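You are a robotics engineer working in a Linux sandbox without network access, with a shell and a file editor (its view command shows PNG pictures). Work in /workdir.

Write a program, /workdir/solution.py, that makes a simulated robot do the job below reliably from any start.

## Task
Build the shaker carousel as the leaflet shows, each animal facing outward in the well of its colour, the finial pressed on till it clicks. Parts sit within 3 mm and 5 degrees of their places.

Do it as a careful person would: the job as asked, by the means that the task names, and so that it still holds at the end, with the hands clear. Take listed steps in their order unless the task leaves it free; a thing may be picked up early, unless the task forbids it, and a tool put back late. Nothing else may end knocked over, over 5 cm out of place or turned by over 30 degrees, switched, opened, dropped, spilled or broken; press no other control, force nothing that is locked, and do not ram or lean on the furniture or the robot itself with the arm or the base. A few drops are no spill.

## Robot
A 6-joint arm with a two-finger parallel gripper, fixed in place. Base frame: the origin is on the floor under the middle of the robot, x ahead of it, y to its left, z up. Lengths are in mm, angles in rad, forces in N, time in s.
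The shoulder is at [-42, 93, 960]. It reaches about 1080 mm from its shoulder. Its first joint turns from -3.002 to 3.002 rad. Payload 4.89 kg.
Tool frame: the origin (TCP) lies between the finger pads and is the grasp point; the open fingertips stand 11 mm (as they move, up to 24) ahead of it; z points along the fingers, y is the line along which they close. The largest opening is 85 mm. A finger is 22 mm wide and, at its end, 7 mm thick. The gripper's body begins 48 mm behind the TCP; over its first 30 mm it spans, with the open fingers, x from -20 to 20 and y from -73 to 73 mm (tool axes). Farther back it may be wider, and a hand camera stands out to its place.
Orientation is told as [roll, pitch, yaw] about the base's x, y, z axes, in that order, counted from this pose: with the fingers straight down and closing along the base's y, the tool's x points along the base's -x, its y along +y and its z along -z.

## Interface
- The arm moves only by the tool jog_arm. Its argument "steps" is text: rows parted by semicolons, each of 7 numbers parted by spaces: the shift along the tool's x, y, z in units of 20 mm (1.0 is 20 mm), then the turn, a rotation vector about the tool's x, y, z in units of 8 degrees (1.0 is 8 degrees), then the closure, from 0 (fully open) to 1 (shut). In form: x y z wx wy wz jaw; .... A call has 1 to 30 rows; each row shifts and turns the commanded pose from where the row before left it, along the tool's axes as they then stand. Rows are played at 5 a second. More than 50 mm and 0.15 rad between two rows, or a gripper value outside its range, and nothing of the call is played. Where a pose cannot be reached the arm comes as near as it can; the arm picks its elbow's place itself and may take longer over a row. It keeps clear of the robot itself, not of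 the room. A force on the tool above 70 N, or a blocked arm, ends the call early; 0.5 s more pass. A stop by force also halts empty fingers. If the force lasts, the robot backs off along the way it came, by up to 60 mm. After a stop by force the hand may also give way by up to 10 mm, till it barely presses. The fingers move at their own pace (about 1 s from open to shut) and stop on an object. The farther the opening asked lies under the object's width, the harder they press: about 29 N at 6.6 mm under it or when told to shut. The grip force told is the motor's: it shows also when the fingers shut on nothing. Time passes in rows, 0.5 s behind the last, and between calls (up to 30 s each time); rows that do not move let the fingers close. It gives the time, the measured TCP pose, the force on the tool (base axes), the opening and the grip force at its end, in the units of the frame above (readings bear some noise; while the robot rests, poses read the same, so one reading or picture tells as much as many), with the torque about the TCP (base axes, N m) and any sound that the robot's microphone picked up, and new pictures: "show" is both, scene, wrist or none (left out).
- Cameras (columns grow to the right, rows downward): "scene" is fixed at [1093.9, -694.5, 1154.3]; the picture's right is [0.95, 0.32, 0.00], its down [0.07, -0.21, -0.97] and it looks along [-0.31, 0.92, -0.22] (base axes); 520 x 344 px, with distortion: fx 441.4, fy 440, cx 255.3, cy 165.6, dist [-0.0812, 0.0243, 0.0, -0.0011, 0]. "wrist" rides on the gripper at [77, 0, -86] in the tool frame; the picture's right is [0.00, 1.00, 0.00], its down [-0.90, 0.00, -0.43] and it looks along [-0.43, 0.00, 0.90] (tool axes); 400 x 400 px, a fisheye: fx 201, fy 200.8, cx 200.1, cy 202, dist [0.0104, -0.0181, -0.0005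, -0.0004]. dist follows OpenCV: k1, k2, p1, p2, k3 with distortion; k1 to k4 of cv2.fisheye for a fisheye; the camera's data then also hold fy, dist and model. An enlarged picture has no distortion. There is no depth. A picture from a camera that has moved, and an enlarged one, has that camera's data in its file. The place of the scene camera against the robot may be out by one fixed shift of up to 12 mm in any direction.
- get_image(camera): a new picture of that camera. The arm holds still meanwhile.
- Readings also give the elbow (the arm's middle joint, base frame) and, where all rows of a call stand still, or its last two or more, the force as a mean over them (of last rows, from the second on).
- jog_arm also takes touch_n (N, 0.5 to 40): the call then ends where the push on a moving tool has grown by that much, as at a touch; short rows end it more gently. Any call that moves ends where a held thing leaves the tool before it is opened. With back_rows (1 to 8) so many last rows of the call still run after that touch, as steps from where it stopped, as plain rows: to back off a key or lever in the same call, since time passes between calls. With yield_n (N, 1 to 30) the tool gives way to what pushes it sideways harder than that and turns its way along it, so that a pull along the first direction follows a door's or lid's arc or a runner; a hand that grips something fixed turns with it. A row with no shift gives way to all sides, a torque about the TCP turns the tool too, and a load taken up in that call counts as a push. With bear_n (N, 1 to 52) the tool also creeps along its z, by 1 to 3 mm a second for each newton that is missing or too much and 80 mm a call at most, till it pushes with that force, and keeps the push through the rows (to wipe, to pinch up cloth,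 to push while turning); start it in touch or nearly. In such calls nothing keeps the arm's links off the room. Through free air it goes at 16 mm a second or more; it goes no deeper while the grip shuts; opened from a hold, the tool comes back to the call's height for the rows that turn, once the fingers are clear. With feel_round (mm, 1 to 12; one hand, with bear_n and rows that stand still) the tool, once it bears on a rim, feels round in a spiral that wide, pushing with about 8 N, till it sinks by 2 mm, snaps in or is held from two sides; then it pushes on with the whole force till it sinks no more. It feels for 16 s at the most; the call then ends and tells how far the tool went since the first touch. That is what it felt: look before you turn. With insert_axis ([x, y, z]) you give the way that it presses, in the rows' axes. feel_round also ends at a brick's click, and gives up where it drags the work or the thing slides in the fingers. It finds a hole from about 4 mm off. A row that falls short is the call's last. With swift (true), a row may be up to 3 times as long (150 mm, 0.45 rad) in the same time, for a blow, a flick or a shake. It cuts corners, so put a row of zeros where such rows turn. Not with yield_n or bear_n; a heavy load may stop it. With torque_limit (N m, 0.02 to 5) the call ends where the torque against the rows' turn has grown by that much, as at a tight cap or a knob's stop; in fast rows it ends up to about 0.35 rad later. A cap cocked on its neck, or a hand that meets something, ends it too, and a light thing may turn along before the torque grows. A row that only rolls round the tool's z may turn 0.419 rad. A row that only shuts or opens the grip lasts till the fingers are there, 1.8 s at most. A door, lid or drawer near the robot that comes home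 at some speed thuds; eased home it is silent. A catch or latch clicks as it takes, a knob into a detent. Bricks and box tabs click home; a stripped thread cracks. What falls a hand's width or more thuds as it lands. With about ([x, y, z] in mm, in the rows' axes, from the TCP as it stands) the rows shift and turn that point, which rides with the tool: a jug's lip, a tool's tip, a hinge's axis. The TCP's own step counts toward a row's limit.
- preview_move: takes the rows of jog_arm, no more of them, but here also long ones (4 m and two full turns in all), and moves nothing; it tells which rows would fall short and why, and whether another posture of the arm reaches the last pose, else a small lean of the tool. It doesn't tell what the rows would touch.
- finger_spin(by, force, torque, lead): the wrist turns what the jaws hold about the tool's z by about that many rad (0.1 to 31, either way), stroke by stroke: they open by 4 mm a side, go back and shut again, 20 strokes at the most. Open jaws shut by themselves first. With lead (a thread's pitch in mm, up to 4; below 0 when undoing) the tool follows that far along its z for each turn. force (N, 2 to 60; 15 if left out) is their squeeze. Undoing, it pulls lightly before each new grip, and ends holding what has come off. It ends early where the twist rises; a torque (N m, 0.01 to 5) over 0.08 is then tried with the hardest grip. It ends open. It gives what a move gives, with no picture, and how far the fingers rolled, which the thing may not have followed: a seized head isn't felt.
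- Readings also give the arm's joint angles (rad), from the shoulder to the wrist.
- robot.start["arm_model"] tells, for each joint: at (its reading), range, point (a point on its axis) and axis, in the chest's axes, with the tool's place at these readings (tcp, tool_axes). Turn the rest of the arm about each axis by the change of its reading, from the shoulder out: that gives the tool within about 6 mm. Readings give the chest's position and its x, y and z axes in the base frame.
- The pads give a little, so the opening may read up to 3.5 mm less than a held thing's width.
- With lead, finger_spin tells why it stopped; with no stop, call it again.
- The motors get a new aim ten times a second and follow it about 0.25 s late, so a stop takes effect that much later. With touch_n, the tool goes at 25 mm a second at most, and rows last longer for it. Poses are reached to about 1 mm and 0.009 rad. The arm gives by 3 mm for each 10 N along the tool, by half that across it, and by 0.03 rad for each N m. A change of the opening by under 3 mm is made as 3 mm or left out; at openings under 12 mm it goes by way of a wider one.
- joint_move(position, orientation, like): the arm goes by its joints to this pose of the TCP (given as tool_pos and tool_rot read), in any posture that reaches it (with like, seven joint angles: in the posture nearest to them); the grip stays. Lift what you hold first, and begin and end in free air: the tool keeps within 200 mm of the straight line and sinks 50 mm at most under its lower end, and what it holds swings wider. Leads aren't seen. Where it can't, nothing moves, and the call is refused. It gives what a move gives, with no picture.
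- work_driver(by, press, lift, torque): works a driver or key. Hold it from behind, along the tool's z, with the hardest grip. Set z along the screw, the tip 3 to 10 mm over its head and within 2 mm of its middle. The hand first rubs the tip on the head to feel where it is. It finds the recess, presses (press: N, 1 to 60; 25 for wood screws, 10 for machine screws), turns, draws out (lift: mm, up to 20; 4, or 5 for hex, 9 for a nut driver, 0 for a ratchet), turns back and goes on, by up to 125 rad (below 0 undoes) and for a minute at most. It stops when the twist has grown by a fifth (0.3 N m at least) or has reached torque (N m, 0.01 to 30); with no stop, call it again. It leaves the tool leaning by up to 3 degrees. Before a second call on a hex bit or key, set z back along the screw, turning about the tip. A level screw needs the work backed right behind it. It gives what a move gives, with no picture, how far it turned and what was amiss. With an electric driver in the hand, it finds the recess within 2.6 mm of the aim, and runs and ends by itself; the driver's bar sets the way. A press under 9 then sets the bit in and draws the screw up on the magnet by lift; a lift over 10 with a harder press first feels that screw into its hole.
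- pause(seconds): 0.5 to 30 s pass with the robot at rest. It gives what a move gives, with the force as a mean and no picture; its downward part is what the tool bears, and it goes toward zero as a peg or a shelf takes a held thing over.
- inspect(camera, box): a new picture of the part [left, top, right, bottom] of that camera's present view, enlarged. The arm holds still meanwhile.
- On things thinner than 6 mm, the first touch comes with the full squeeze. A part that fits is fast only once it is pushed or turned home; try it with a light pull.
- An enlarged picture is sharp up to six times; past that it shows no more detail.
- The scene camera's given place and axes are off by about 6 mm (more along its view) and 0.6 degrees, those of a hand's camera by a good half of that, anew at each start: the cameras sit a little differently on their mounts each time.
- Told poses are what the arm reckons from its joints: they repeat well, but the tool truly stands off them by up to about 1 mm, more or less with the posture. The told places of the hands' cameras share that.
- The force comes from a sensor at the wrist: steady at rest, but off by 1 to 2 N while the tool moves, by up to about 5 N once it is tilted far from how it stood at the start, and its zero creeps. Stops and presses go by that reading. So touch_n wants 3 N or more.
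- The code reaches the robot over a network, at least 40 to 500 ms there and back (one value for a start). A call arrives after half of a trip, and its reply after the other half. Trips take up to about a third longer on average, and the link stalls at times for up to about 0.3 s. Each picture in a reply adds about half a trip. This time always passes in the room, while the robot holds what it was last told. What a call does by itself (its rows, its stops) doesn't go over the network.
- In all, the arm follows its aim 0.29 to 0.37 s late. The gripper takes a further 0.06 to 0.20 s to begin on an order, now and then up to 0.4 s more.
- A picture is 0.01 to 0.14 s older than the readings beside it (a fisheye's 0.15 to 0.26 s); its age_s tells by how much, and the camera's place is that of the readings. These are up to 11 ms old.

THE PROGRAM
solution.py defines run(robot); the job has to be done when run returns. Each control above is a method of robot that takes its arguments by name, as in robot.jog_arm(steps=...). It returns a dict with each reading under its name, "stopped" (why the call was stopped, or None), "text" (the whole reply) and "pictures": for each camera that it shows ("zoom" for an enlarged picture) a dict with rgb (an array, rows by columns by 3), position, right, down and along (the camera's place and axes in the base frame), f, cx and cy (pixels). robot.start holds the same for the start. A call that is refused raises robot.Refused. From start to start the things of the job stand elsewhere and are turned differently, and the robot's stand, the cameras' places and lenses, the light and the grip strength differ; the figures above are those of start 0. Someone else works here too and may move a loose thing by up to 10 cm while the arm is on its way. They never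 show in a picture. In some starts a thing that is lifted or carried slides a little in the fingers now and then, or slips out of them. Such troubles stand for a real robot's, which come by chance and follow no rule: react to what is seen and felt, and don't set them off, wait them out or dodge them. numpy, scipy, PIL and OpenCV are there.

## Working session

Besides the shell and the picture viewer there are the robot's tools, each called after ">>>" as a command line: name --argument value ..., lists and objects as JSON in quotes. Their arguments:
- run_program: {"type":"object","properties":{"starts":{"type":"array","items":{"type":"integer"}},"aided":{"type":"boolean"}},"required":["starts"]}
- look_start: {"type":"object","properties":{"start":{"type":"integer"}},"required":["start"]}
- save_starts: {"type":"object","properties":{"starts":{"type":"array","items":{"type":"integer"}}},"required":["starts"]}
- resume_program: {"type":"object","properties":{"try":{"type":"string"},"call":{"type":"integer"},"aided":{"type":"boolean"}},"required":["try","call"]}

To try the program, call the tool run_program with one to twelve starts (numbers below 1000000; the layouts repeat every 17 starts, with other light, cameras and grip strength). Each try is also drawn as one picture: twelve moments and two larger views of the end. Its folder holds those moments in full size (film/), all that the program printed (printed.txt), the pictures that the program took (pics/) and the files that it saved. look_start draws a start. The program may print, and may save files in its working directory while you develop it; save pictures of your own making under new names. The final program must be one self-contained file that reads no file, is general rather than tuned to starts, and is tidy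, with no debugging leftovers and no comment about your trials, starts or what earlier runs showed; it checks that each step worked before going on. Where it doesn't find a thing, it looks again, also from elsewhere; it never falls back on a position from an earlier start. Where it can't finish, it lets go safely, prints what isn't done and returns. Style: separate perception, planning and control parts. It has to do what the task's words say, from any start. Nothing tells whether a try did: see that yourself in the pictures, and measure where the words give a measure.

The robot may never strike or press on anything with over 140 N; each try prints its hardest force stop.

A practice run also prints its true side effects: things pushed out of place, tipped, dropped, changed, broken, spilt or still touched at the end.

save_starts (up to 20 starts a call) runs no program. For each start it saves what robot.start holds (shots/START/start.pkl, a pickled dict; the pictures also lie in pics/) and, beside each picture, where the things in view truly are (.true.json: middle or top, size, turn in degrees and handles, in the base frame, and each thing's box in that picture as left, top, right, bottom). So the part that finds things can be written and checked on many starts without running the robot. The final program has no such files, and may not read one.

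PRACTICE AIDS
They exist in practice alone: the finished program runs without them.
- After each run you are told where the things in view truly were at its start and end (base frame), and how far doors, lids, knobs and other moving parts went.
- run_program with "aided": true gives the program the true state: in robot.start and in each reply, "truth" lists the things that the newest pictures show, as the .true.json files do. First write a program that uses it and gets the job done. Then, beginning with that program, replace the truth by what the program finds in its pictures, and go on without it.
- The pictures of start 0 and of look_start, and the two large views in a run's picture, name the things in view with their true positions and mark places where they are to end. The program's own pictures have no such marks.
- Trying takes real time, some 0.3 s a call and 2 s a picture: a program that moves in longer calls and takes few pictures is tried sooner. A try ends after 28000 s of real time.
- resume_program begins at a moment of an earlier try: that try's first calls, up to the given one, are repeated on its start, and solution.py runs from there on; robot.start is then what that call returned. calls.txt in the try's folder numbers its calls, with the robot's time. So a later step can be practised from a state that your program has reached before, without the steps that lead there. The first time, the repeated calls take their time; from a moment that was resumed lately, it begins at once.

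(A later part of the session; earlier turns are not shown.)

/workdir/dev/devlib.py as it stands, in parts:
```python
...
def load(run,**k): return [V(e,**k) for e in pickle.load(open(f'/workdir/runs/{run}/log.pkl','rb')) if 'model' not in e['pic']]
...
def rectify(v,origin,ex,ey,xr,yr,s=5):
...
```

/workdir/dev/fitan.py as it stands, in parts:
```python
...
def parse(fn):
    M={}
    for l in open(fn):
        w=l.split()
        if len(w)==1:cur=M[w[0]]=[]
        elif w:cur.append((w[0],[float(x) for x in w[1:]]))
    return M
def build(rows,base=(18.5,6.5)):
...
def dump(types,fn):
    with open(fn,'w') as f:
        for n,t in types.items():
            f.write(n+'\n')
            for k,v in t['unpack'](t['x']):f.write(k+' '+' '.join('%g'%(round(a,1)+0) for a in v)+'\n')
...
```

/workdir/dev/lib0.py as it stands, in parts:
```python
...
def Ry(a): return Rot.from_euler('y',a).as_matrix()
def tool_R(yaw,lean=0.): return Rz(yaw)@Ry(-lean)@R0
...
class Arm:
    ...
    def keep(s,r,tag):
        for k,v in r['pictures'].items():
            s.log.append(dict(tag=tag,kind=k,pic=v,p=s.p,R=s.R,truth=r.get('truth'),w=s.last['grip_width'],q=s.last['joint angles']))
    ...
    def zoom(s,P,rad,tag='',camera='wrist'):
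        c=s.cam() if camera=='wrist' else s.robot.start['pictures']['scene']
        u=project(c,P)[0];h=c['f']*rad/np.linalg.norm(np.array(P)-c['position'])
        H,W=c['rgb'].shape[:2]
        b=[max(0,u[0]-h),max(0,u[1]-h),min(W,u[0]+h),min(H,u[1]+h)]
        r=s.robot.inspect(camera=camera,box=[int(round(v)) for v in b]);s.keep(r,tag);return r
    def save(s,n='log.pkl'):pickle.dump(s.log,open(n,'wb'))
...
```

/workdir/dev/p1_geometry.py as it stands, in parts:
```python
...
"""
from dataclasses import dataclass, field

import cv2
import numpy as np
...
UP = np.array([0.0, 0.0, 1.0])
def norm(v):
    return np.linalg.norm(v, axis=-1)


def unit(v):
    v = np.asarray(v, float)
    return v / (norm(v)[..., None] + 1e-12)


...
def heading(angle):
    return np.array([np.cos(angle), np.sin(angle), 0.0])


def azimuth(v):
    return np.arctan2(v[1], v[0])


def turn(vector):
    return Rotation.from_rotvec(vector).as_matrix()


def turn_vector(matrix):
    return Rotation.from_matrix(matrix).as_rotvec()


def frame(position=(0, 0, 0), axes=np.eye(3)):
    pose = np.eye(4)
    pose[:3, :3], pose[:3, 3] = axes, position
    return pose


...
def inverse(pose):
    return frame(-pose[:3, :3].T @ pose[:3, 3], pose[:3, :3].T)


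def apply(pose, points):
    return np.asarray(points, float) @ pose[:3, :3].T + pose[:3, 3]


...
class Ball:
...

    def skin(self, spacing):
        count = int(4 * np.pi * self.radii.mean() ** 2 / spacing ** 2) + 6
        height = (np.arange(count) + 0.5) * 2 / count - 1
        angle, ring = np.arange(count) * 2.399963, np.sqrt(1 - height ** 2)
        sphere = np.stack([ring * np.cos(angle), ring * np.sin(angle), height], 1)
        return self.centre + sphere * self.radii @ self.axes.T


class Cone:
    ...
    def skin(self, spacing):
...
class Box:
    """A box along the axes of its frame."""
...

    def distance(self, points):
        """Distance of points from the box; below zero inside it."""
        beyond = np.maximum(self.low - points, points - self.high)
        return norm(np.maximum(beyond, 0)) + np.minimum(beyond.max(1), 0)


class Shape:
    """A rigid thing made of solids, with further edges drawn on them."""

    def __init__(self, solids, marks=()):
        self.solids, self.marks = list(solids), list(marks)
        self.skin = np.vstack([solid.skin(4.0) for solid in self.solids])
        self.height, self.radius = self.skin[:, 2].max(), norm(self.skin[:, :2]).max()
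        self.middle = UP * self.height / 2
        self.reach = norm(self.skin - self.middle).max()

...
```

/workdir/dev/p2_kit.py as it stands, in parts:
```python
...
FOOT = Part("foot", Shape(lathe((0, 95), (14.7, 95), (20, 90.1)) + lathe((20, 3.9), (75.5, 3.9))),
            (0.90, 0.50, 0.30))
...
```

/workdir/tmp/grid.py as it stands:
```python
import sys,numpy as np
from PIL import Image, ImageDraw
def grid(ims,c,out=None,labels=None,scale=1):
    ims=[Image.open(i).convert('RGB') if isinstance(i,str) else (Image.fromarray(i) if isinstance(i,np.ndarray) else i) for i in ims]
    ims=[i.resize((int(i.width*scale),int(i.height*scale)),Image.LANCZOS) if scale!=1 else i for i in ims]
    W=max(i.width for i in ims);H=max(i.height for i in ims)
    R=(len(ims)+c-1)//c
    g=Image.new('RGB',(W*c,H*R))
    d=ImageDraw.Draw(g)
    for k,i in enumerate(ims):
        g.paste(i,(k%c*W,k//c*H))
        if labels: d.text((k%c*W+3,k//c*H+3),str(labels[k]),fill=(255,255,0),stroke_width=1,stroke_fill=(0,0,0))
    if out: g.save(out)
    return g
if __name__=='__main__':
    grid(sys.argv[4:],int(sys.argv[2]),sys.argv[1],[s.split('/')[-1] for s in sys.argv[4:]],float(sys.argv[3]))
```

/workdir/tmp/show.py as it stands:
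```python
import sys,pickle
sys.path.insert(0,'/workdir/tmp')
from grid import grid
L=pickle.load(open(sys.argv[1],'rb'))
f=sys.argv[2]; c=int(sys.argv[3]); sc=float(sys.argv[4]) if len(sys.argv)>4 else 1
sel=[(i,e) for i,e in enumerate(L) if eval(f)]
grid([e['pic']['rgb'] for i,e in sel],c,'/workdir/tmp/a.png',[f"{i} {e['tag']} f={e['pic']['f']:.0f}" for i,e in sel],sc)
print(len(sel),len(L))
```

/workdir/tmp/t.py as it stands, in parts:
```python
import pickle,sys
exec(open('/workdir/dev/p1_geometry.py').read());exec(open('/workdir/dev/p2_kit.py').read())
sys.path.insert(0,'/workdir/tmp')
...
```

View /workdir/tmp/a.png

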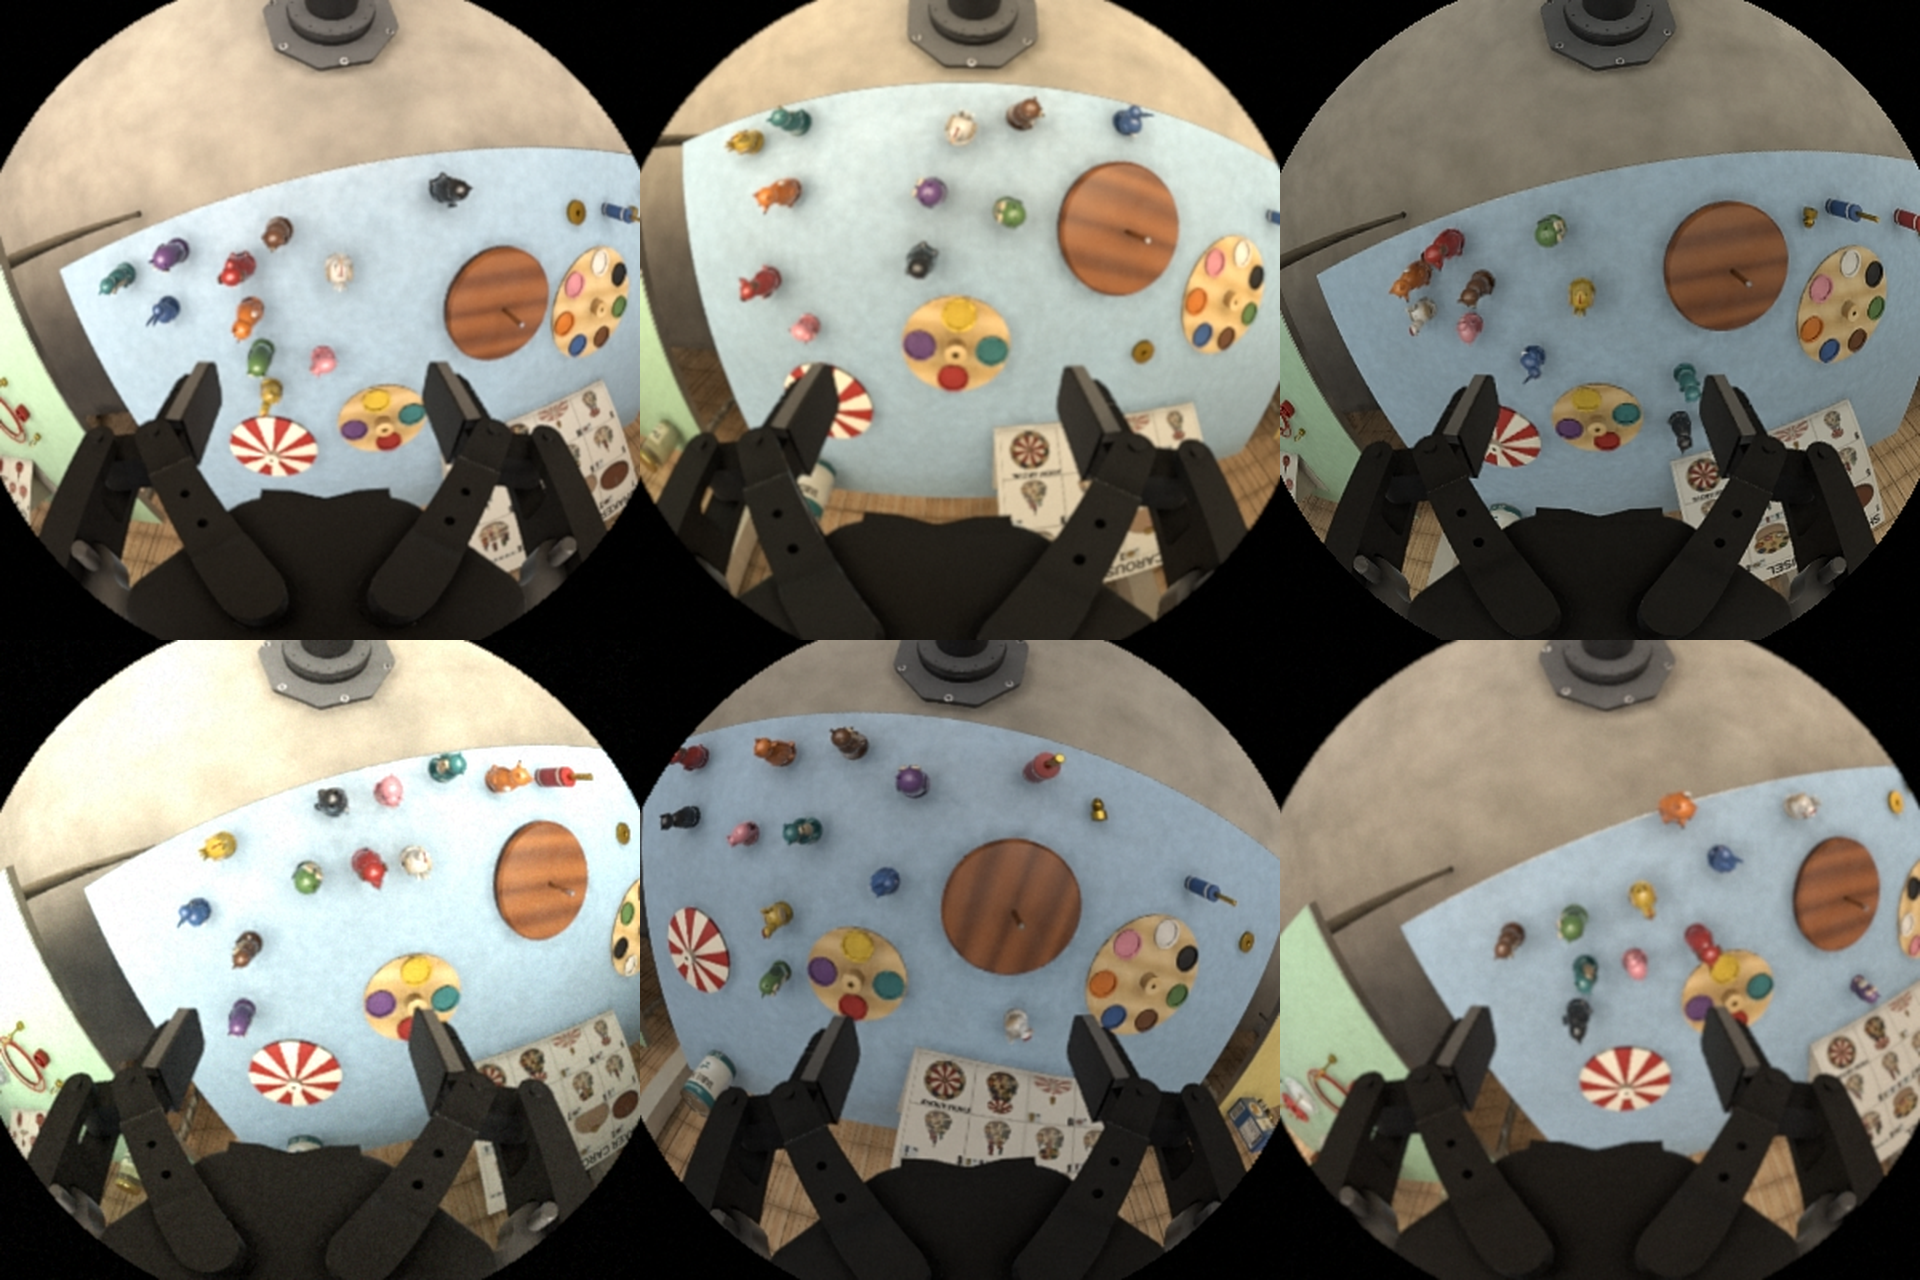

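```bash
cd /workdir; python3 - <<'E'
import sys,pickle,numpy as np
sys.path.insert(0,'tmp')
from grid import grid
ims=[]
for s in (11,10):
    L=pickle.load(open(f'runs/007_start{s}/log.pkl','rb'))
    ims+=[e['pic']['rgb'] for e in L if e['tag']=='foot'][:6]
ims+=[f'shots/{i}/pics/'+sorted(f for f in __import__('os').listdir(f'shots/{i}/pics') if f.endswith('wrist.png'))[0] for i in range(17)]
grid(ims,8,'tmp/a.png',scale=.6)
E
```

```text
(no output)
```

View /workdir/tmp/a.png

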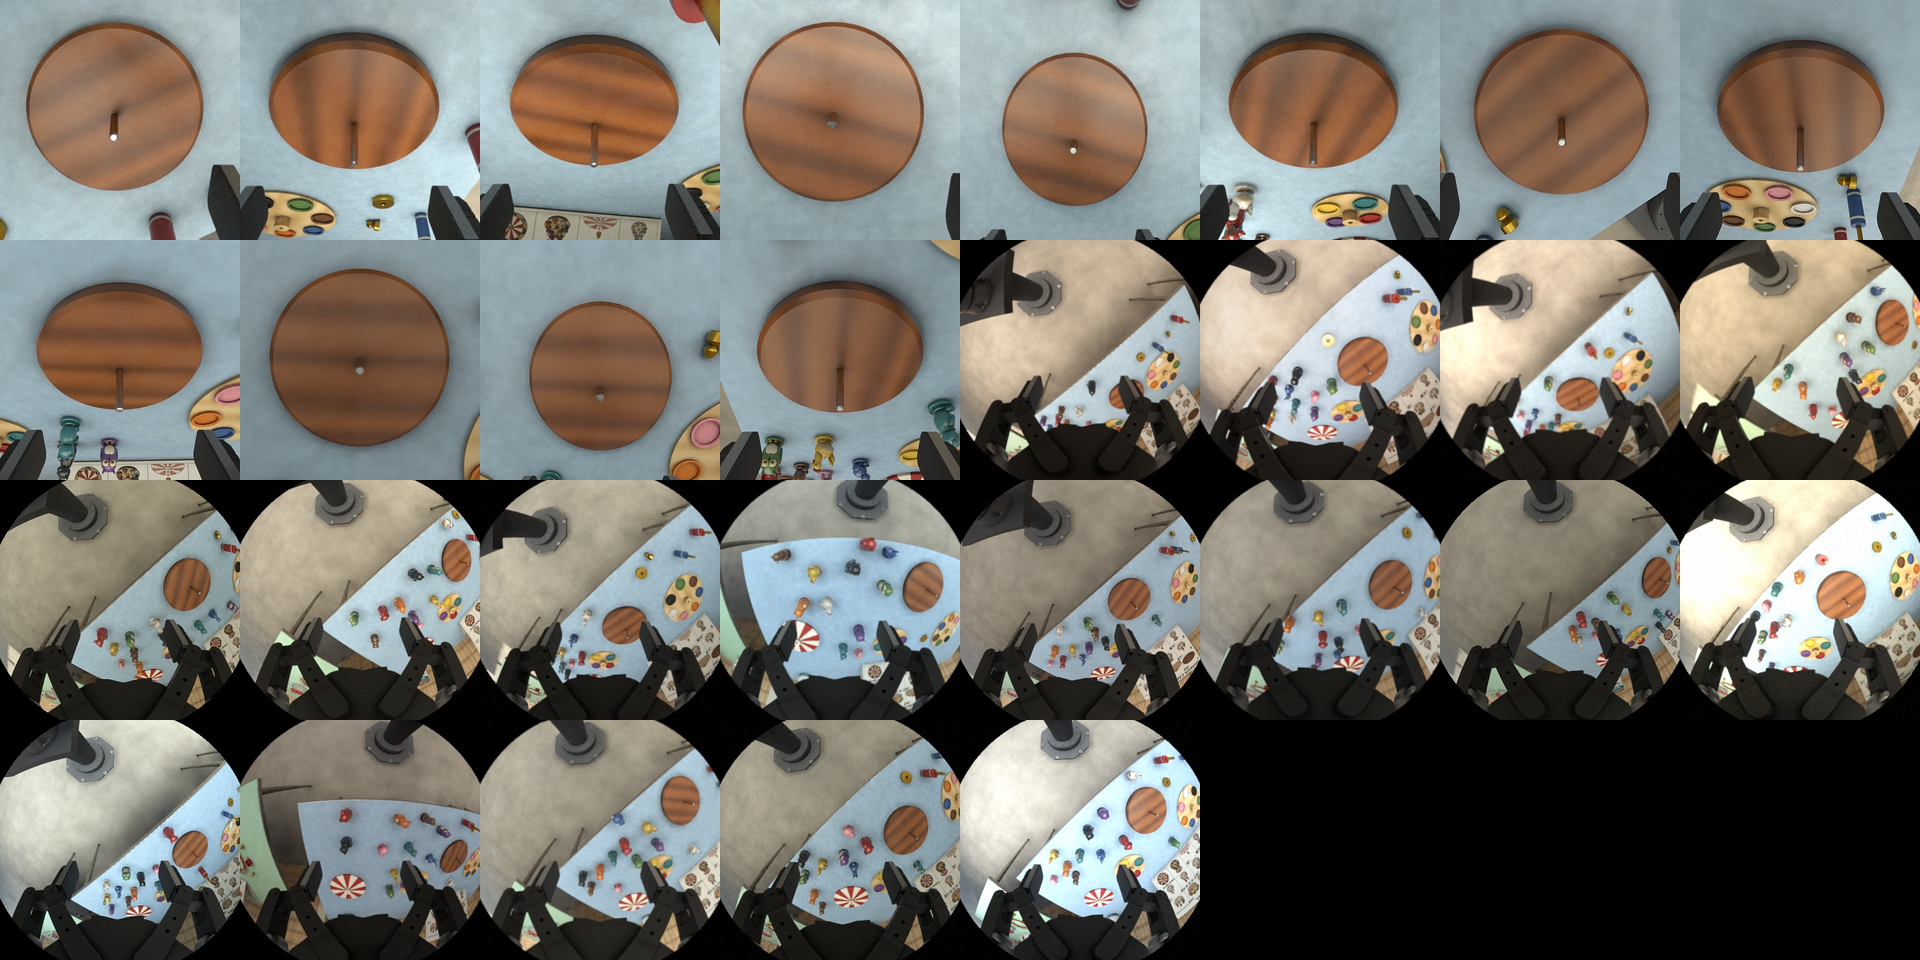

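```bash
cd /workdir; cat dev/lib0.py > solution.py; cat >> solution.py <<'E'
def run(robot):
    a=Arm(robot)
    st=dict(p=a.p,R=a.R)
    def to(p,R,step=40,rest=0,jaw=0):
        p0,Ra=st['p'],st['R'];w=Rot.from_matrix(Ra.T@R).as_rotvec()
        n=max(1,int(np.ceil(max(np.linalg.norm(p-p0)/step,np.linalg.norm(w)/.14))));rows=[]
        for i in range(n):
            Ri=Ra@Rot.from_rotvec(w*i/n).as_matrix();rows.append([*(Ri.T@(p-p0)/n/20),*(np.degrees(w/n)/8),jaw])
        rows+=[[0]*6+[jaw]]*rest
        a.last=robot.jog_arm(steps=';'.join(' '.join('%.5f'%v for v in r) for r in rows));st.update(p=p,R=R)
        return np.r_[a.p-p,np.degrees(Rot.from_matrix(a.R@R.T).as_rotvec())].round(2)
    P=np.array([650.,100,1000]);R=tool_R(.2)
    print('go',to(P,R,rest=2));print('rest',to(P,R,rest=4))
    for i in range(1,9):print('x',i*.3,to(P+[i*.3,0,0],R))
    for i in range(1,7):print('x+z',i*.3,to(P+[2.4+i*.3,0,-2*i],R))
    for i in range(1,7):print('y+z',i*.3,to(P+[2.4,i*.3,-12-5*i],R,step=1.5))
    for i in range(1,7):print('rot',to(P+[2.4,0,-42],Ry(i*.003)@R))
    for i in range(1,7):print('rot+z',to(P+[2.4,0,-42-3*i],Ry(.018-i*.003)@R))
    rng=np.random.default_rng(0)
    for i in range(8):
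        p=P+rng.uniform(-100,100,3)*[1,2,.3];r=tool_R(rng.uniform(-1,1),rng.uniform(0,.3))
        print('far',to(p,r),to(p,r,rest=2),to(p-[0,0,10],r,step=3))
    to(np.array([700.,100,1100]),tool_R(.15),rest=2)
    for b in([60,40,340,235],[60,20,340,300],[100,100,300,300],[20,100,120,200],[180,10,220,50]):
        r=robot.inspect(camera='wrist',box=b);a.keep(r,'box');z=r['pictures']['zoom'];print(b,z['rgb'].shape,z['f'],z['cx'],z['cy'])
    s=robot.start['pictures']['scene'];c=s['position']+s['along']*(1000-s['position'][2])/s['along'][2];b=np.arctan2(s['along'][1],s['along'][0])
    P=np.array([600.,0,930])
    for y in(b+np.pi/2,b):
        y=(y+np.pi)%(2*np.pi)-np.pi
        if abs(y)>2:y-=np.sign(y)*np.pi
        to(P,tool_R(y),rest=2,jaw=.5);a.zoom(P+[0,0,130],200,'hand','scene')
    a.save()
E
```

```text
(no output)
```

>>> run_program --starts '[7]'

```text
start 7: the program ran to its end; ended at 99 s after 68 calls; force stops 0; side effects: none; picture: runs/008_start7/film.png
truly, at the start (base frame, mm): carousel foot middle [601.0, 101.0, 778.0], turned 71.0 degrees; brass bearing middle [854.0, 204.0, 745.0], turned -132.0 degrees; large tray middle [831.0, 377.0, 754.0], turned 177.0 degrees; hen shaker middle [653.0, -239.0, 771.0], turned 129.0 degrees; pig shaker middle [891.0, -123.0, 761.0], turned -97.0 degrees; fox shaker middle [656.0, -317.0, 778.0], turned 63.0 degrees; rabbit shaker middle [496.0, -63.0, 776.0], turned -26.0 degrees; bear shaker middle [500.0, -361.0, 775.0], turned 83.0 degrees; owl shaker middle [598.0, -70.0, 774.0], turned -11.0 degrees; cat shaker middle [544.0, -168.0, 778.0], turned -130.0 degrees; thick column middle [568.0, 489.0, 796.0], turned -133.0 degrees; small tray middle [853.0, 14.0, 754.0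], turned 104.0 degrees; hen shaker middle [556.0, -272.0, 771.0], turned 100.0 degrees; owl shaker middle [763.0, -135.0, 774.0], turned 104.0 degrees; dog shaker middle [479.0, -127.0, 778.0], turned -2.0 degrees; bear shaker middle [855.0, -190.0, 775.0], turned 130.0 degrees
truly, at the end (base frame, mm): carousel foot middle [601.0, 101.0, 778.0], turned 71.0 degrees; brass bearing middle [854.0, 204.0, 745.0], turned -132.0 degrees; large tray middle [831.0, 377.0, 754.0], turned 177.0 degrees; hen shaker middle [653.0, -239.0, 771.0], turned 129.0 degrees; pig shaker middle [891.0, -123.0, 761.0], turned -97.0 degrees; fox shaker middle [656.0, -317.0, 778.0], turned 63.0 degrees; rabbit shaker middle [496.0, -63.0, 776.0], turned -26.0 degrees; bear shaker middle [500.0, -361.0, 775.0], turned 83.0 degrees; owl shaker middle [598.0, -70.0, 774.0], turned -11.0 degrees; cat shaker middle [544.0, -168.0, 778.0], turned -130.0 degrees; thick column middle [568.0, 489.0, 796.0], turned -133.0 degrees; small tray middle [853.0, 14.0, 754.0], turned 104.0 degrees; hen shaker middle [556.0, -272.0, 771.0], turned 100.0 degrees; owl shaker middle [763.0, -135.0, 774.0], turned 104.0 degrees; dog shaker middle [479.0, -127.0, 778.0], turned -2.0 degrees; bear shaker middle [855.0, -190.0, 775.0], turned 130.0 degrees
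.4   0.    0.   -0.06]
x 1.7999999999999998 [ 0.   -0.4  -0.3   0.    0.   -0.06]
x 2.1 [-0.3  -0.4  -0.3   0.    0.   -0.06]
x 2.4 [ 0.1  -0.8  -0.4   0.    0.   -0.06]
x+z 0.3 [-0.2  -0.5  -0.5   0.    0.   -0.06]
x+z 0.6 [-0.1   0.4  -0.6   0.    0.   -0.06]
x+z 0.8999999999999999 [ 0.7  -0.1  -0.5   0.    0.   -0.06]
x+z 1.2 [ 0.5  -0.1  -0.5   0.    0.   -0.06]
x+z 1.5 [-0.1  -0.1  -0.5   0.    0.   -0.06]
x+z 1.7999999999999998 [ 0.6  -0.4  -0.6   0.    0.   -0.06]
y+z 0.3 [ 0.3   0.1  -0.3   0.    0.   -0.06]
y+z 0.6 [ 0.4   0.    0.2   0.    0.   -0.06]
y+z 0.8999999999999999 [ 0.5  -0.3   0.1   0.    0.   -0.06]
y+z 1.2 [-0.5  -0.1   0.9   0.    0.   -0.06]
y+z 1.5 [-0.2   0.2   0.6   0.    0.   -0.06]
y+z 1.7999999999999998 [-0.3   0.    1.    0.    0.   -0.06]
rot [ 0.2   0.5   0.9  -0.   -0.17 -0.06]
rot [ 0.3   0.5   0.9  -0.   -0.34 -0.06]
rot [ 0.3   0.5   0.9   0.26 -0.05 -0.06]
rot [ 0.4   0.5   0.9  -0.25 -0.04 -0.06]
rot [ 0.4   0.6   0.9  -0.25 -0.21 -0.05]
rot [ 0.   -0.4   0.9   0.01  0.08 -0.06]
rot+z [ 0.4   0.5   0.9   0.01  0.25 -0.06]
rot+z [ 0.2  -0.5   1.2  -0.25 -0.04 -0.06]
rot+z [ 0.1  -0.2   1.   -0.25  0.14 -0.06]
rot+z [ 0.1  -0.3   0.9  -0.25  0.31 -0.06]
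rot+z [-0.1  -0.4   1.   -0.05  0.05 -0.06]
rot+z [-0.3  -0.4   0.8  -0.05  0.22 -0.06]
far [-0.29 -0.11  0.64  0.14  0.1  -0.12] [-0.19  0.29  0.64 -0.   -0.   -0.  ] [ 0.11  0.39  0.54  0.05  0.03 -0.  ]
far [-0.95  0.15  1.13 -0.1  -0.09  0.07] [-0.85  0.15  0.63 -0.11 -0.04 -0.05] [-0.35  0.15  0.83 -0.11 -0.04 -0.05]
far [-0.47 -0.2   0.36 -0.03  0.12  0.02] [-0.77 -0.2   0.56 -0.18  0.14 -0.  ] [-0.37 -0.2   1.26 -0.18  0.14  0.11]
far [-0.23 -0.17  0.31 -0.24  0.15 -0.12] [-0.13 -0.37  0.41  0.06  0.15 -0.02] [-0.23 -0.27  0.71  0.    0.3  -0.04]
far [-0.66 -0.41  1.36 -0.13  0.06  0.19] [-0.56 -0.31  1.26 -0.3   0.01  0.1 ] [-0.46 -0.11  1.56 -0.3   0.01  0.1 ]
far [-0.54  0.22  0.35 -0.17  0.13 -0.08] [-0.54 -0.18  0.35 -0.02  0.06 -0.06] [-0.54 -0.28 -0.35 -0.07  0.17 -0.06]
far [-0.69 -0.67  0.69  0.09  0.08  0.02] [-0.79 -0.57  0.69 -0.01  0.03  0.  ] [-0.79 -0.47  0.79 -0.01  0.03  0.  ]
far [-0.65 -0.43 -0.07 -0.19  0.16  0.28] [-0.45 -0.53  0.23 -0.12  0.25  0.18] [-0.25 -0.63  0.33 -0.12  0.25  0.18]
[60, 40, 340, 235] (400, 400, 3) 163.2 200.0 299.4
[60, 20, 340, 300] (400, 400, 3) 93.2 199.8 199.8
[100, 100, 300, 300] (400, 400, 3) 332.1 200.0 204.6
[20, 100, 120, 200] (400, 400, 3) 374.9 557.4 359.9
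[180, 10, 220, 50] (400, 400, 3) 799.8 200.4 1155.4
```

```bash
cd /workdir; head -12 runs/008_start7/printed.txt; python3 tmp/show.py runs/008_start7/log.pkl "True" 4 1; python3 - <<'E'
import pickle,sys
sys.path.insert(0,'dev')
exec(open('/workdir/dev/devlib.py').read())
L=load('008_start7')
ims=[]
for v in L[-2:]:
    e=v.e;R=e['R'];d=unit(e['p']-v.pose[:3,3]);ex=R[:,0] if abs(R[:,0]@d)<.5 else R[:,1]
    ims.append(rectify(v,e['p'],ex,-R[:,2],(-130,130),(-40,300),2.8))
grid(ims,2,'tmp/b.png')
E
```

```text
go [ 0.1   0.4  -0.4   0.    0.   -0.06]
rest [ 0.1   0.3  -0.5   0.    0.   -0.06]
x 0.3 [-0.2   0.3  -0.5   0.    0.   -0.06]
x 0.6 [ 0.3  -0.2  -0.6   0.    0.   -0.06]
x 0.8999999999999999 [-0.2   0.   -0.5   0.    0.   -0.06]
x 1.2 [-0.5   0.   -0.5   0.    0.   -0.06]
x 1.5 [ 0.3  -0.4  -0.4   0.    0.   -0.06]
x 1.7999999999999998 [ 0.   -0.4  -0.3   0.    0.   -0.06]
x 2.1 [-0.3  -0.4  -0.3   0.    0.   -0.06]
x 2.4 [ 0.1  -0.8  -0.4   0.    0.   -0.06]
x+z 0.3 [-0.2  -0.5  -0.5   0.    0.   -0.06]
x+z 0.6 [-0.1   0.4  -0.6   0.    0.   -0.06]
7 7
```

View /workdir/tmp/a.png

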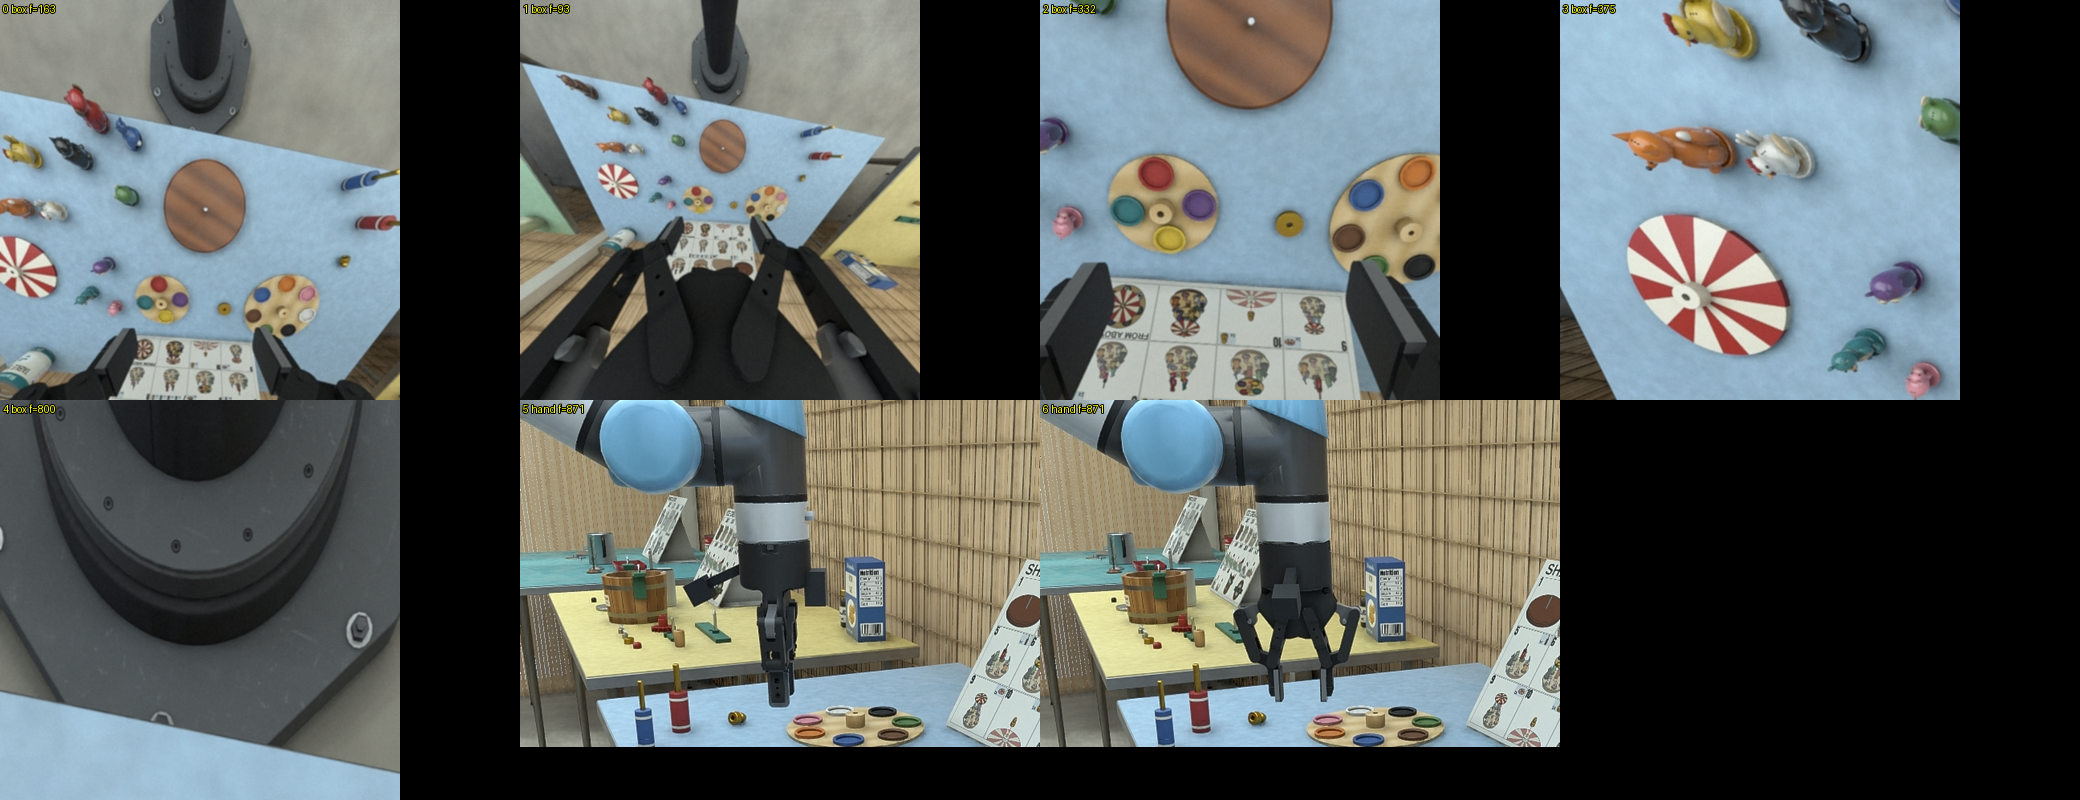

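View /workdir/tmp/b.png

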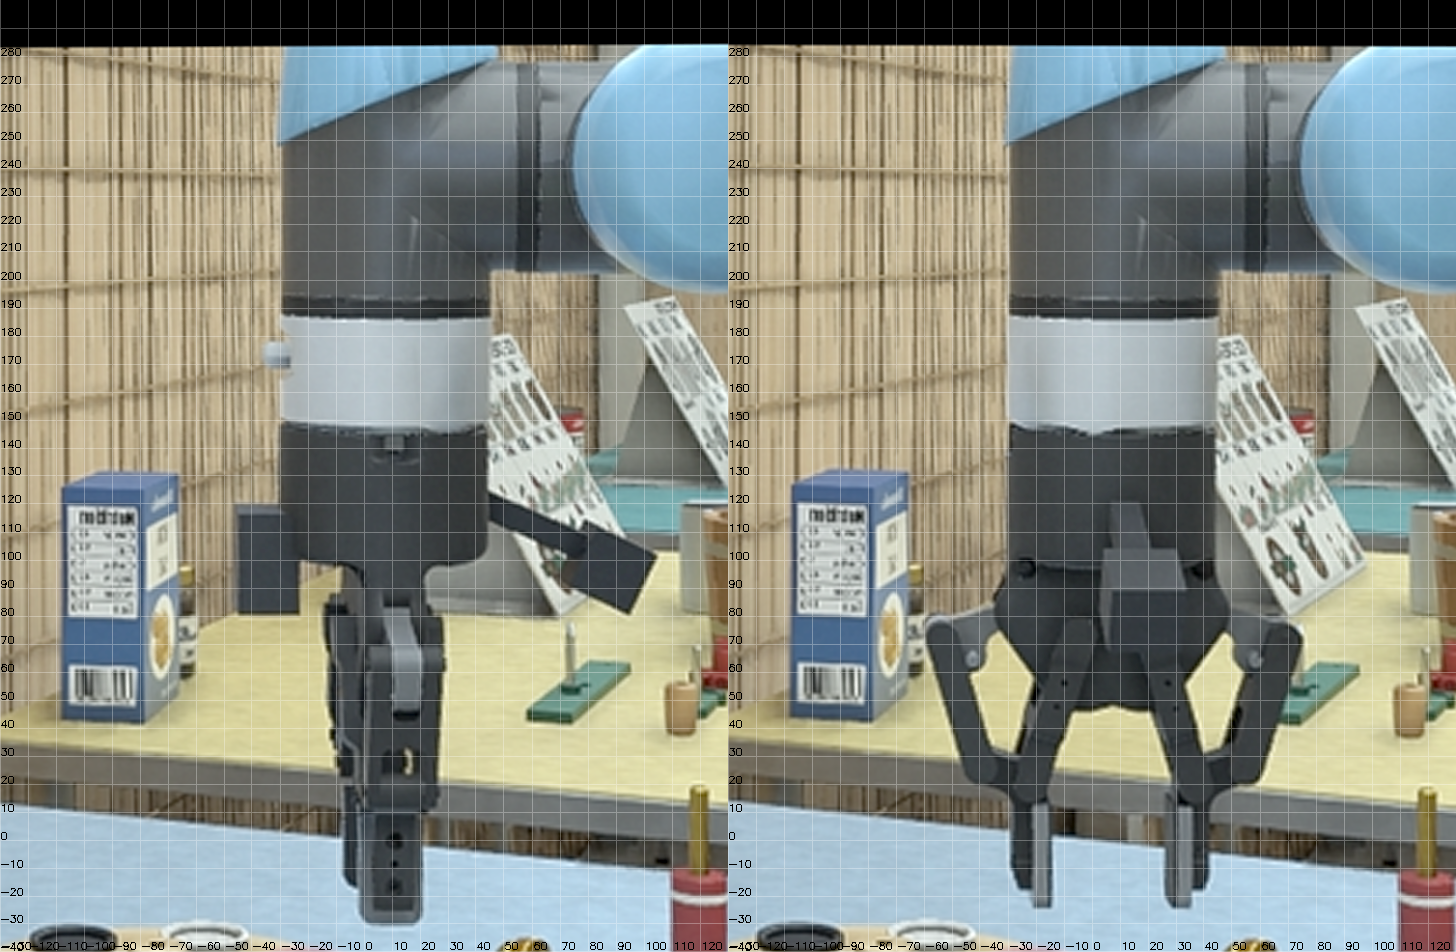

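```bash
cd /workdir; python3 - <<'E'
s=open('dev/p1_geometry.py').read()
s=s.replace('''    def distance(self, points):
        """Distance of points from the box; below zero inside it."""
        beyond = np.maximum(self.low - points, points - self.high)
        return norm(np.maximum(beyond, 0)) + np.minimum(beyond.max(1), 0)
''','''    def skin(self, spacing):
        ticks = [np.linspace(a, b, int((b - a) / spacing) + 2) for a, b in zip(self.low, self.high)]
        points = np.stack(np.meshgrid(*ticks), -1).reshape(-1, 3)
        return points[((points == self.low) | (points == self.high)).any(1)]
''')
s=s.replace('''    def __init__(self, solids, marks=()):
        self.solids, self.marks = list(solids), list(marks)
        self.skin = np.vstack([solid.skin(4.0) for solid in self.solids])
''','''    def __init__(self, solids, marks=(), spacing=4.0):
        self.solids, self.marks = list(solids), list(marks)
        self.skin = np.vstack([solid.skin(spacing) for solid in self.solids])
''')
s=s.replace("from dataclasses import dataclass, field\n","from dataclasses import dataclass, field\nfrom functools import lru_cache\n")
open('dev/p1_geometry.py','w').write(s)
E
cat > dev/p2b_robot.py <<'E'


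# ======================================================================================================
# The robot's body
# ======================================================================================================

FULL_OPENING = 85.2
PAD_WIDTH, PAD_LENGTH = 22.0, 37.5
FINGERS_DOWN = np.diag([-1.0, 1.0, -1.0])


def tool_axes(yaw, lean=0.0):
    """Fingers down, then leant towards the heading yaw; the camera is on the side away from it."""
    return turn(yaw * UP) @ turn([0, -lean, 0]) @ FINGERS_DOWN


def fingertip(opening):
    """How far the fingertips stand ahead of the TCP."""
    return np.sqrt(57.5 ** 2 - (opening / 2 - 5.7) ** 2) - 33


@lru_cache(None)
def hand(opening):
    """The gripper without its camera, in the tool frame."""
    gap, tip = opening / 2, fingertip(opening)
    boxes = [Box([-20, -42, -100], [20, 42, -47]), Box([-38, -38, -200], [38, 38, -95]),
             Box([-56, -20, -120], [-30, 20, -80])]
    for side in (1, -1):
        boxes += [Box([-11, side * gap, tip], [11, side * (gap + 7.5), tip - 7]),
                  Box([-11, side * gap, tip - 7], [11, side * (gap + 14), tip - PAD_LENGTH]),
                  Box([-19, side * gap, tip - PAD_LENGTH], [19, side * (gap + 15), tip - 58]),
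                  Box([-15, side * (gap + 15), tip - 43], [15, side * (gap + 34), tip - 58]),
                  Box([-20, side * gap * 0.75, tip - 58], [20, side * (63 + opening / 8), -82])]
    return Shape(boxes, spacing=6.0)


CAMERA_SKIN = Box([35, -15, -125], [96, 15, -79]).skin(7.0)


class Linkage:
    """The arm's joints, elbow up. A posture is (swing, wrist pitch, wrist bend, roll)."""

    UPPER_ARM, FOREARM, SIDESTEP, WRIST, TOOL = 425.0, 392.0, 134.0, 100.0, 242.0
    THICKNESS = 50.0

    def __init__(self, start):
        self.shoulder = np.array(start["chest position"]) + start["arm_model"]["point"][0]

    def bearing(self, point):
        return azimuth(point - self.shoulder)

    def radius(self, point):
        return norm((point - self.shoulder)[:2])

    def point(self, bearing, radius, height):
        return np.append((self.shoulder + radius * heading(bearing))[:2], height)

    def solve(self, pose):
        """The posture, whether it is within the arm's limits, and the places of the joints."""
        x, _, z = pose[:3, :3].T
        wrist = pose[:3, 3] - self.TOOL * z - self.shoulder
        swing = azimuth(wrist) - np.arcsin(min(self.SIDESTEP / norm(wrist[:2]), 1))
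        ahead, side = heading(swing), heading(swing + np.pi / 2)
        link = unit(np.cross(z, side))
        knuckle = wrist - self.WRIST * link
        span = np.hypot(knuckle @ ahead, knuckle[2])
        rise = np.arctan2(knuckle[2], knuckle @ ahead) + np.arccos(np.clip(
            (span ** 2 + self.UPPER_ARM ** 2 - self.FOREARM ** 2) / (2 * span * self.UPPER_ARM), -1, 1))
        elbow = self.UPPER_ARM * (np.cos(rise) * ahead + np.sin(rise) * UP)
        pitch, bend = np.arctan2(link[2], link @ ahead), np.arccos(side @ z)
        roll = np.arctan2(np.cross(x, link) @ z, -link @ x)
        possible = (300 < span < 808 and -1.3 < pitch < 1.3 and 0.35 < bend < np.pi - 0.35
                    and abs(roll) < 3.01 and abs(swing) < 2.9)
        joints = self.shoulder + [elbow, knuckle - self.SIDESTEP * side, knuckle, wrist]
        return np.array([swing, pitch, bend, roll]), possible, joints

    def reaches(self, pose):
        return self.solve(pose)[1]

    @staticmethod
    def axes(posture):
        swing, pitch, bend, roll = posture
        side = heading(swing + np.pi / 2)
        link = np.cos(pitch) * heading(swing) + np.sin(pitch) * UP
        z = np.cos(bend) * side + np.sin(bend) * np.cross(side, link)
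        x = -np.cos(roll) * link - np.sin(roll) * np.cross(z, link)
        return np.column_stack([x, np.cross(z, x), z])

    def sweep(self, first, last):
        """Poses from one to the other, swinging about the arm's stand, the wrist within its range."""
        postures = [self.solve(pose)[0] for pose in (first, last)]
        places = [np.array([self.bearing(p), self.radius(p), p[2]]) for p in (first[:3, 3], last[:3, 3])]
        count = int(max(norm(last[:3, 3] - first[:3, 3]) / 15, np.abs(postures[1] - postures[0]).max() / 0.1)) + 2
        return [frame(self.point(*place), self.axes(posture))
                for place, posture in zip(np.linspace(*places, count), np.linspace(*postures, count))]
E
cat > dev/p5_control.py <<'E'


# ======================================================================================================
# Control
# ======================================================================================================

def pose_of(reading):
    return frame(reading["tool_pos"], Rotation.from_euler("xyz", reading["tool_rot"]).as_matrix() @ FINGERS_DOWN)


class Arm:
    """Moves the tool to poses of the base frame."""

    ROWS_PER_CALL = 30

    def __init__(self, robot):
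        self.robot, self.reading = robot, robot.start
        self.aim, self.closure = self.pose, 0.0

    @property
    def pose(self):
        return pose_of(self.reading)

    @property
    def opening(self):
        return self.reading["grip_width"]

    def play(self, rows, **options):
        steps = "; ".join(" ".join(f"{value:.5f}" for value in (*row, self.closure)) for row in rows)
        self.reading = self.robot.jog_arm(steps=steps, **options)
        return not self.reading["stopped"]

    def follow(self, poses, speed=200.0, rest=0, **options):
        """Goes through the poses; tells whether it came to the last one without being stopped."""
        path = self.timed([self.aim, *poses], speed)
        path += [path[-1]] * rest
        for begin in range(0, len(path) - 1, self.ROWS_PER_CALL):
            piece = path[begin:begin + self.ROWS_PER_CALL + 1]
            steps = [inverse(a) @ b for a, b in zip(piece, piece[1:])]
            rows = [[*step[:3, 3] / 20, *np.degrees(turn_vector(step[:3, :3])) / 8] for step in steps]
            if not self.play(rows, **options) or norm(self.pose[:3, 3] - piece[-1][:3, 3]) > 15:
                self.aim = self.pose
                return False
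            self.aim = piece[-1]
        return True

    @staticmethod
    def timed(poses, speed):
        """The same path as one pose for each row."""
        turns = [turn_vector(a[:3, :3].T @ b[:3, :3]) for a, b in zip(poses, poses[1:])]
        shifts = np.diff([pose[:3, 3] for pose in poses], axis=0)
        rows = np.maximum(norm(shifts) / (speed / 5), norm(turns) / min(0.14, speed / 600)) + 1e-6
        ends, path = np.append(0, np.cumsum(rows)), []
        for time in np.linspace(0, ends[-1], int(ends[-1]) + 2):
            leg = min(np.searchsorted(ends, time, "right"), len(rows)) - 1
            share = (time - ends[leg]) / rows[leg]
            path.append(frame(poses[leg][:3, 3] + share * shifts[leg], poses[leg][:3, :3] @ turn(share * turns[leg])))
        return path

    def set_opening(self, opening):
        self.closure = float(np.clip(1 - opening / FULL_OPENING, 0, 1))
        self.play(np.zeros((2, 6)))


class Eye:
    """Takes enlarged pictures with the hand's camera."""

    WIDE = [85, 50, 315, 240]

    def __init__(self, robot, arm):
        self.robot, self.arm = robot, arm
        self.fisheye = robot.start["pictures"]["wrist"]
        self.mount = Mount(inverse(arm.pose) @ camera_pose(self.fisheye))

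    def picture(self, box):
        picture = self.robot.inspect(camera="wrist", box=[int(round(edge)) for edge in box])["pictures"]["zoom"]
        tool = frame(self.arm.pose[:3, 3], camera_pose(picture)[:3, :3] @ self.mount.told[:3, :3].T)
        return View(picture, tool, self.mount, round(self.arm.opening))

    def wide(self):
        return self.picture(self.WIDE)

    def close_up(self, points, margin):
        """A picture of these points, with a margin round them."""
        seen = apply(inverse(self.arm.pose @ self.mount.pose), points)
        angle = np.minimum(np.arctan2(norm(seen[:, :2]), seen[:, 2]), 1.0)
        pixels = self.fisheye["f"] * angle[:, None] * unit(seen[:, :2]) + [self.fisheye["cx"], self.fisheye["cy"]]
        border = self.fisheye["f"] * margin / np.median(norm(seen))
        low = np.clip(pixels.min(0) - border, [75, 35], [285, 255])
        high = np.clip(pixels.max(0) + border, low + 40, [325, 295])
        return self.picture([*low, *high])
E
cat > dev/p3_perception.py <<'E'


# ======================================================================================================
# Perception: fitting shapes to pictures
# ======================================================================================================

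def camera_pose(picture):
    axes = np.column_stack([picture["right"], picture["down"], picture["along"]])
    return frame(picture["position"], Rotation.from_matrix(axes).as_matrix())


class Mount:
    """The pose of the hand's camera in the tool frame: as told, and as calibrated."""

    def __init__(self, told):
        self.told = self.pose = told


class View:
    """An undistorted picture from the hand's camera."""

    def __init__(self, picture, tool, mount, opening):
        self.rgb, self.tool, self.mount, self.opening = picture["rgb"], tool, mount, opening
        self.focal, self.centre = picture["f"], np.array([picture["cx"], picture["cy"]])
E
cat > dev/build.sh <<'E'
#!/bin/bash
# usage: build.sh [extra files appended after the parts]
cd /workdir
cat dev/p1_geometry.py dev/p2_kit.py dev/p2b_robot.py dev/p3*.py $(ls dev/p4*.py 2>/dev/null) dev/p5_control.py $(ls dev/p6*.py 2>/dev/null) "$@" > solution.py
python3 -c "import ast;ast.parse(open('solution.py').read())"
E
chmod +x dev/build.sh
cat > dev/collect.py <<'E'
import pickle
def run(robot):
    arm=Arm(robot);eye=Eye(robot,arm);K=Linkage(robot.start);log=[]
    def keep(v,tag):log.append(dict(tag=tag,rgb=v.rgb,f=v.focal,c=v.centre,tool=v.tool,opening=v.opening))
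    def go(p,rest=1):
        ok=arm.follow(K.sweep(arm.aim,p),rest=rest)
        if not ok or norm(arm.pose[:3,3]-p[:3,3])>2:print('go',ok,arm.reading['stopped'],(arm.pose[:3,3]-p[:3,3]).round(1))
    s=robot.start['pictures']['scene'];c=s['position']+s['along']*(830-s['position'][2])/s['along'][2];b0=K.bearing(c)
    for k in range(-4,5):
        b=b0+k*.25;go(frame(K.point(b,(810,640)[k%2],1080),tool_axes(b)));keep(eye.wide(),'survey')
    T=robot.start['truth'];c=np.array([t for t in T if 'foot' in t['name']][0]['centre'])*[1,1,0]+[0,0,760];b=K.bearing(c)
    for y,l,dist,off in((2.4,-.1,330,0),(1.4,.45,270,.1),(0,.5,260,.1),(0,-.3,380,0),(0,0,250,.3),(-1.5,.45,270,.1),(-2.6,-.1,330,0)):
        R=tool_axes(b+y,l);t=.445-off;cam=c-dist*(R@[-np.sin(t),0,np.cos(t)]);p=frame(cam-R@eye.mount.told[:3,3],R)
        if K.reaches(p) and all(K.reaches(q) for q in K.sweep(arm.aim,p)): go(p);keep(eye.close_up(c-20*UP+FOOT.shape.skin,15),'foot')
    pickle.dump(dict(log=log,told=eye.mount.told,truth=T,start={k:v for k,v in robot.start.items() if k!='pictures'},scene={k:v for k,v in s.items() if k!='rgb'}),open('log.pkl','wb'))
E
dev/build.sh dev/collect.py; python3 - <<'E'
exec(open('/workdir/solution.py').read())
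s=pickle.load(open('/workdir/shots/7/start.pkl','rb'));K=Linkage(s)
for e in pickle.load(open('/workdir/runs/007_start3/log.pkl','rb'))[6:]:
    P=frame(e['p'],e['R']);q,ok,j=K.solve(P);print(q.round(2),ok,e['q'],np.abs(K.axes(q)-e['R']).max().round(4))
print(K.solve(pose_of(s))[2].round(),s['elbow'],len(hand(40).skin))
E
```

```text
[ 1.7   0.    1.57 -0.2 ] True [1.698, 0.401, 0.0, 1.269, 1.674, 1.574, -0.202] 0.0
[ 0.9   0.08  1.62 -2.61] True [0.902, 0.534, 0.0, 1.346, 1.958, 1.621, -2.608] 0.0
[ 0.64 -0.15  1.14 -1.91] True [0.637, 0.559, 0.0, 1.497, 1.909, 1.14, -1.906] 0.0
[ 0.84  0.48  1.44 -0.25] True [0.836, 0.318, 0.0, 2.14, 2.943, 1.438, -0.25] 0.0
[ 0.94 -0.29  1.62 -0.17] True [0.935, 0.637, 0.0, 0.962, 1.309, 1.625, -0.173] 0.0
[ 0.93 -0.    1.57 -0.18] True [0.93, 0.634, 0.0, 1.302, 1.93, 1.573, -0.185] 0.0
[ 1.2  -0.01  2.02  1.59] True [1.197, 0.614, 0.0, 1.443, 2.051, 2.021, 1.588] 0.0
[0.94 0.07 1.5  2.43] True [0.937, 0.541, 0.0, 1.325, 1.937, 1.501, 2.426] 0.0
[[ 109.  -37. 1380.]
 [ 404. -255. 1241.]
 [ 484. -147. 1241.]
 [ 564. -206. 1241.]] [114.2, -30.9, 1380.8] 3664
```

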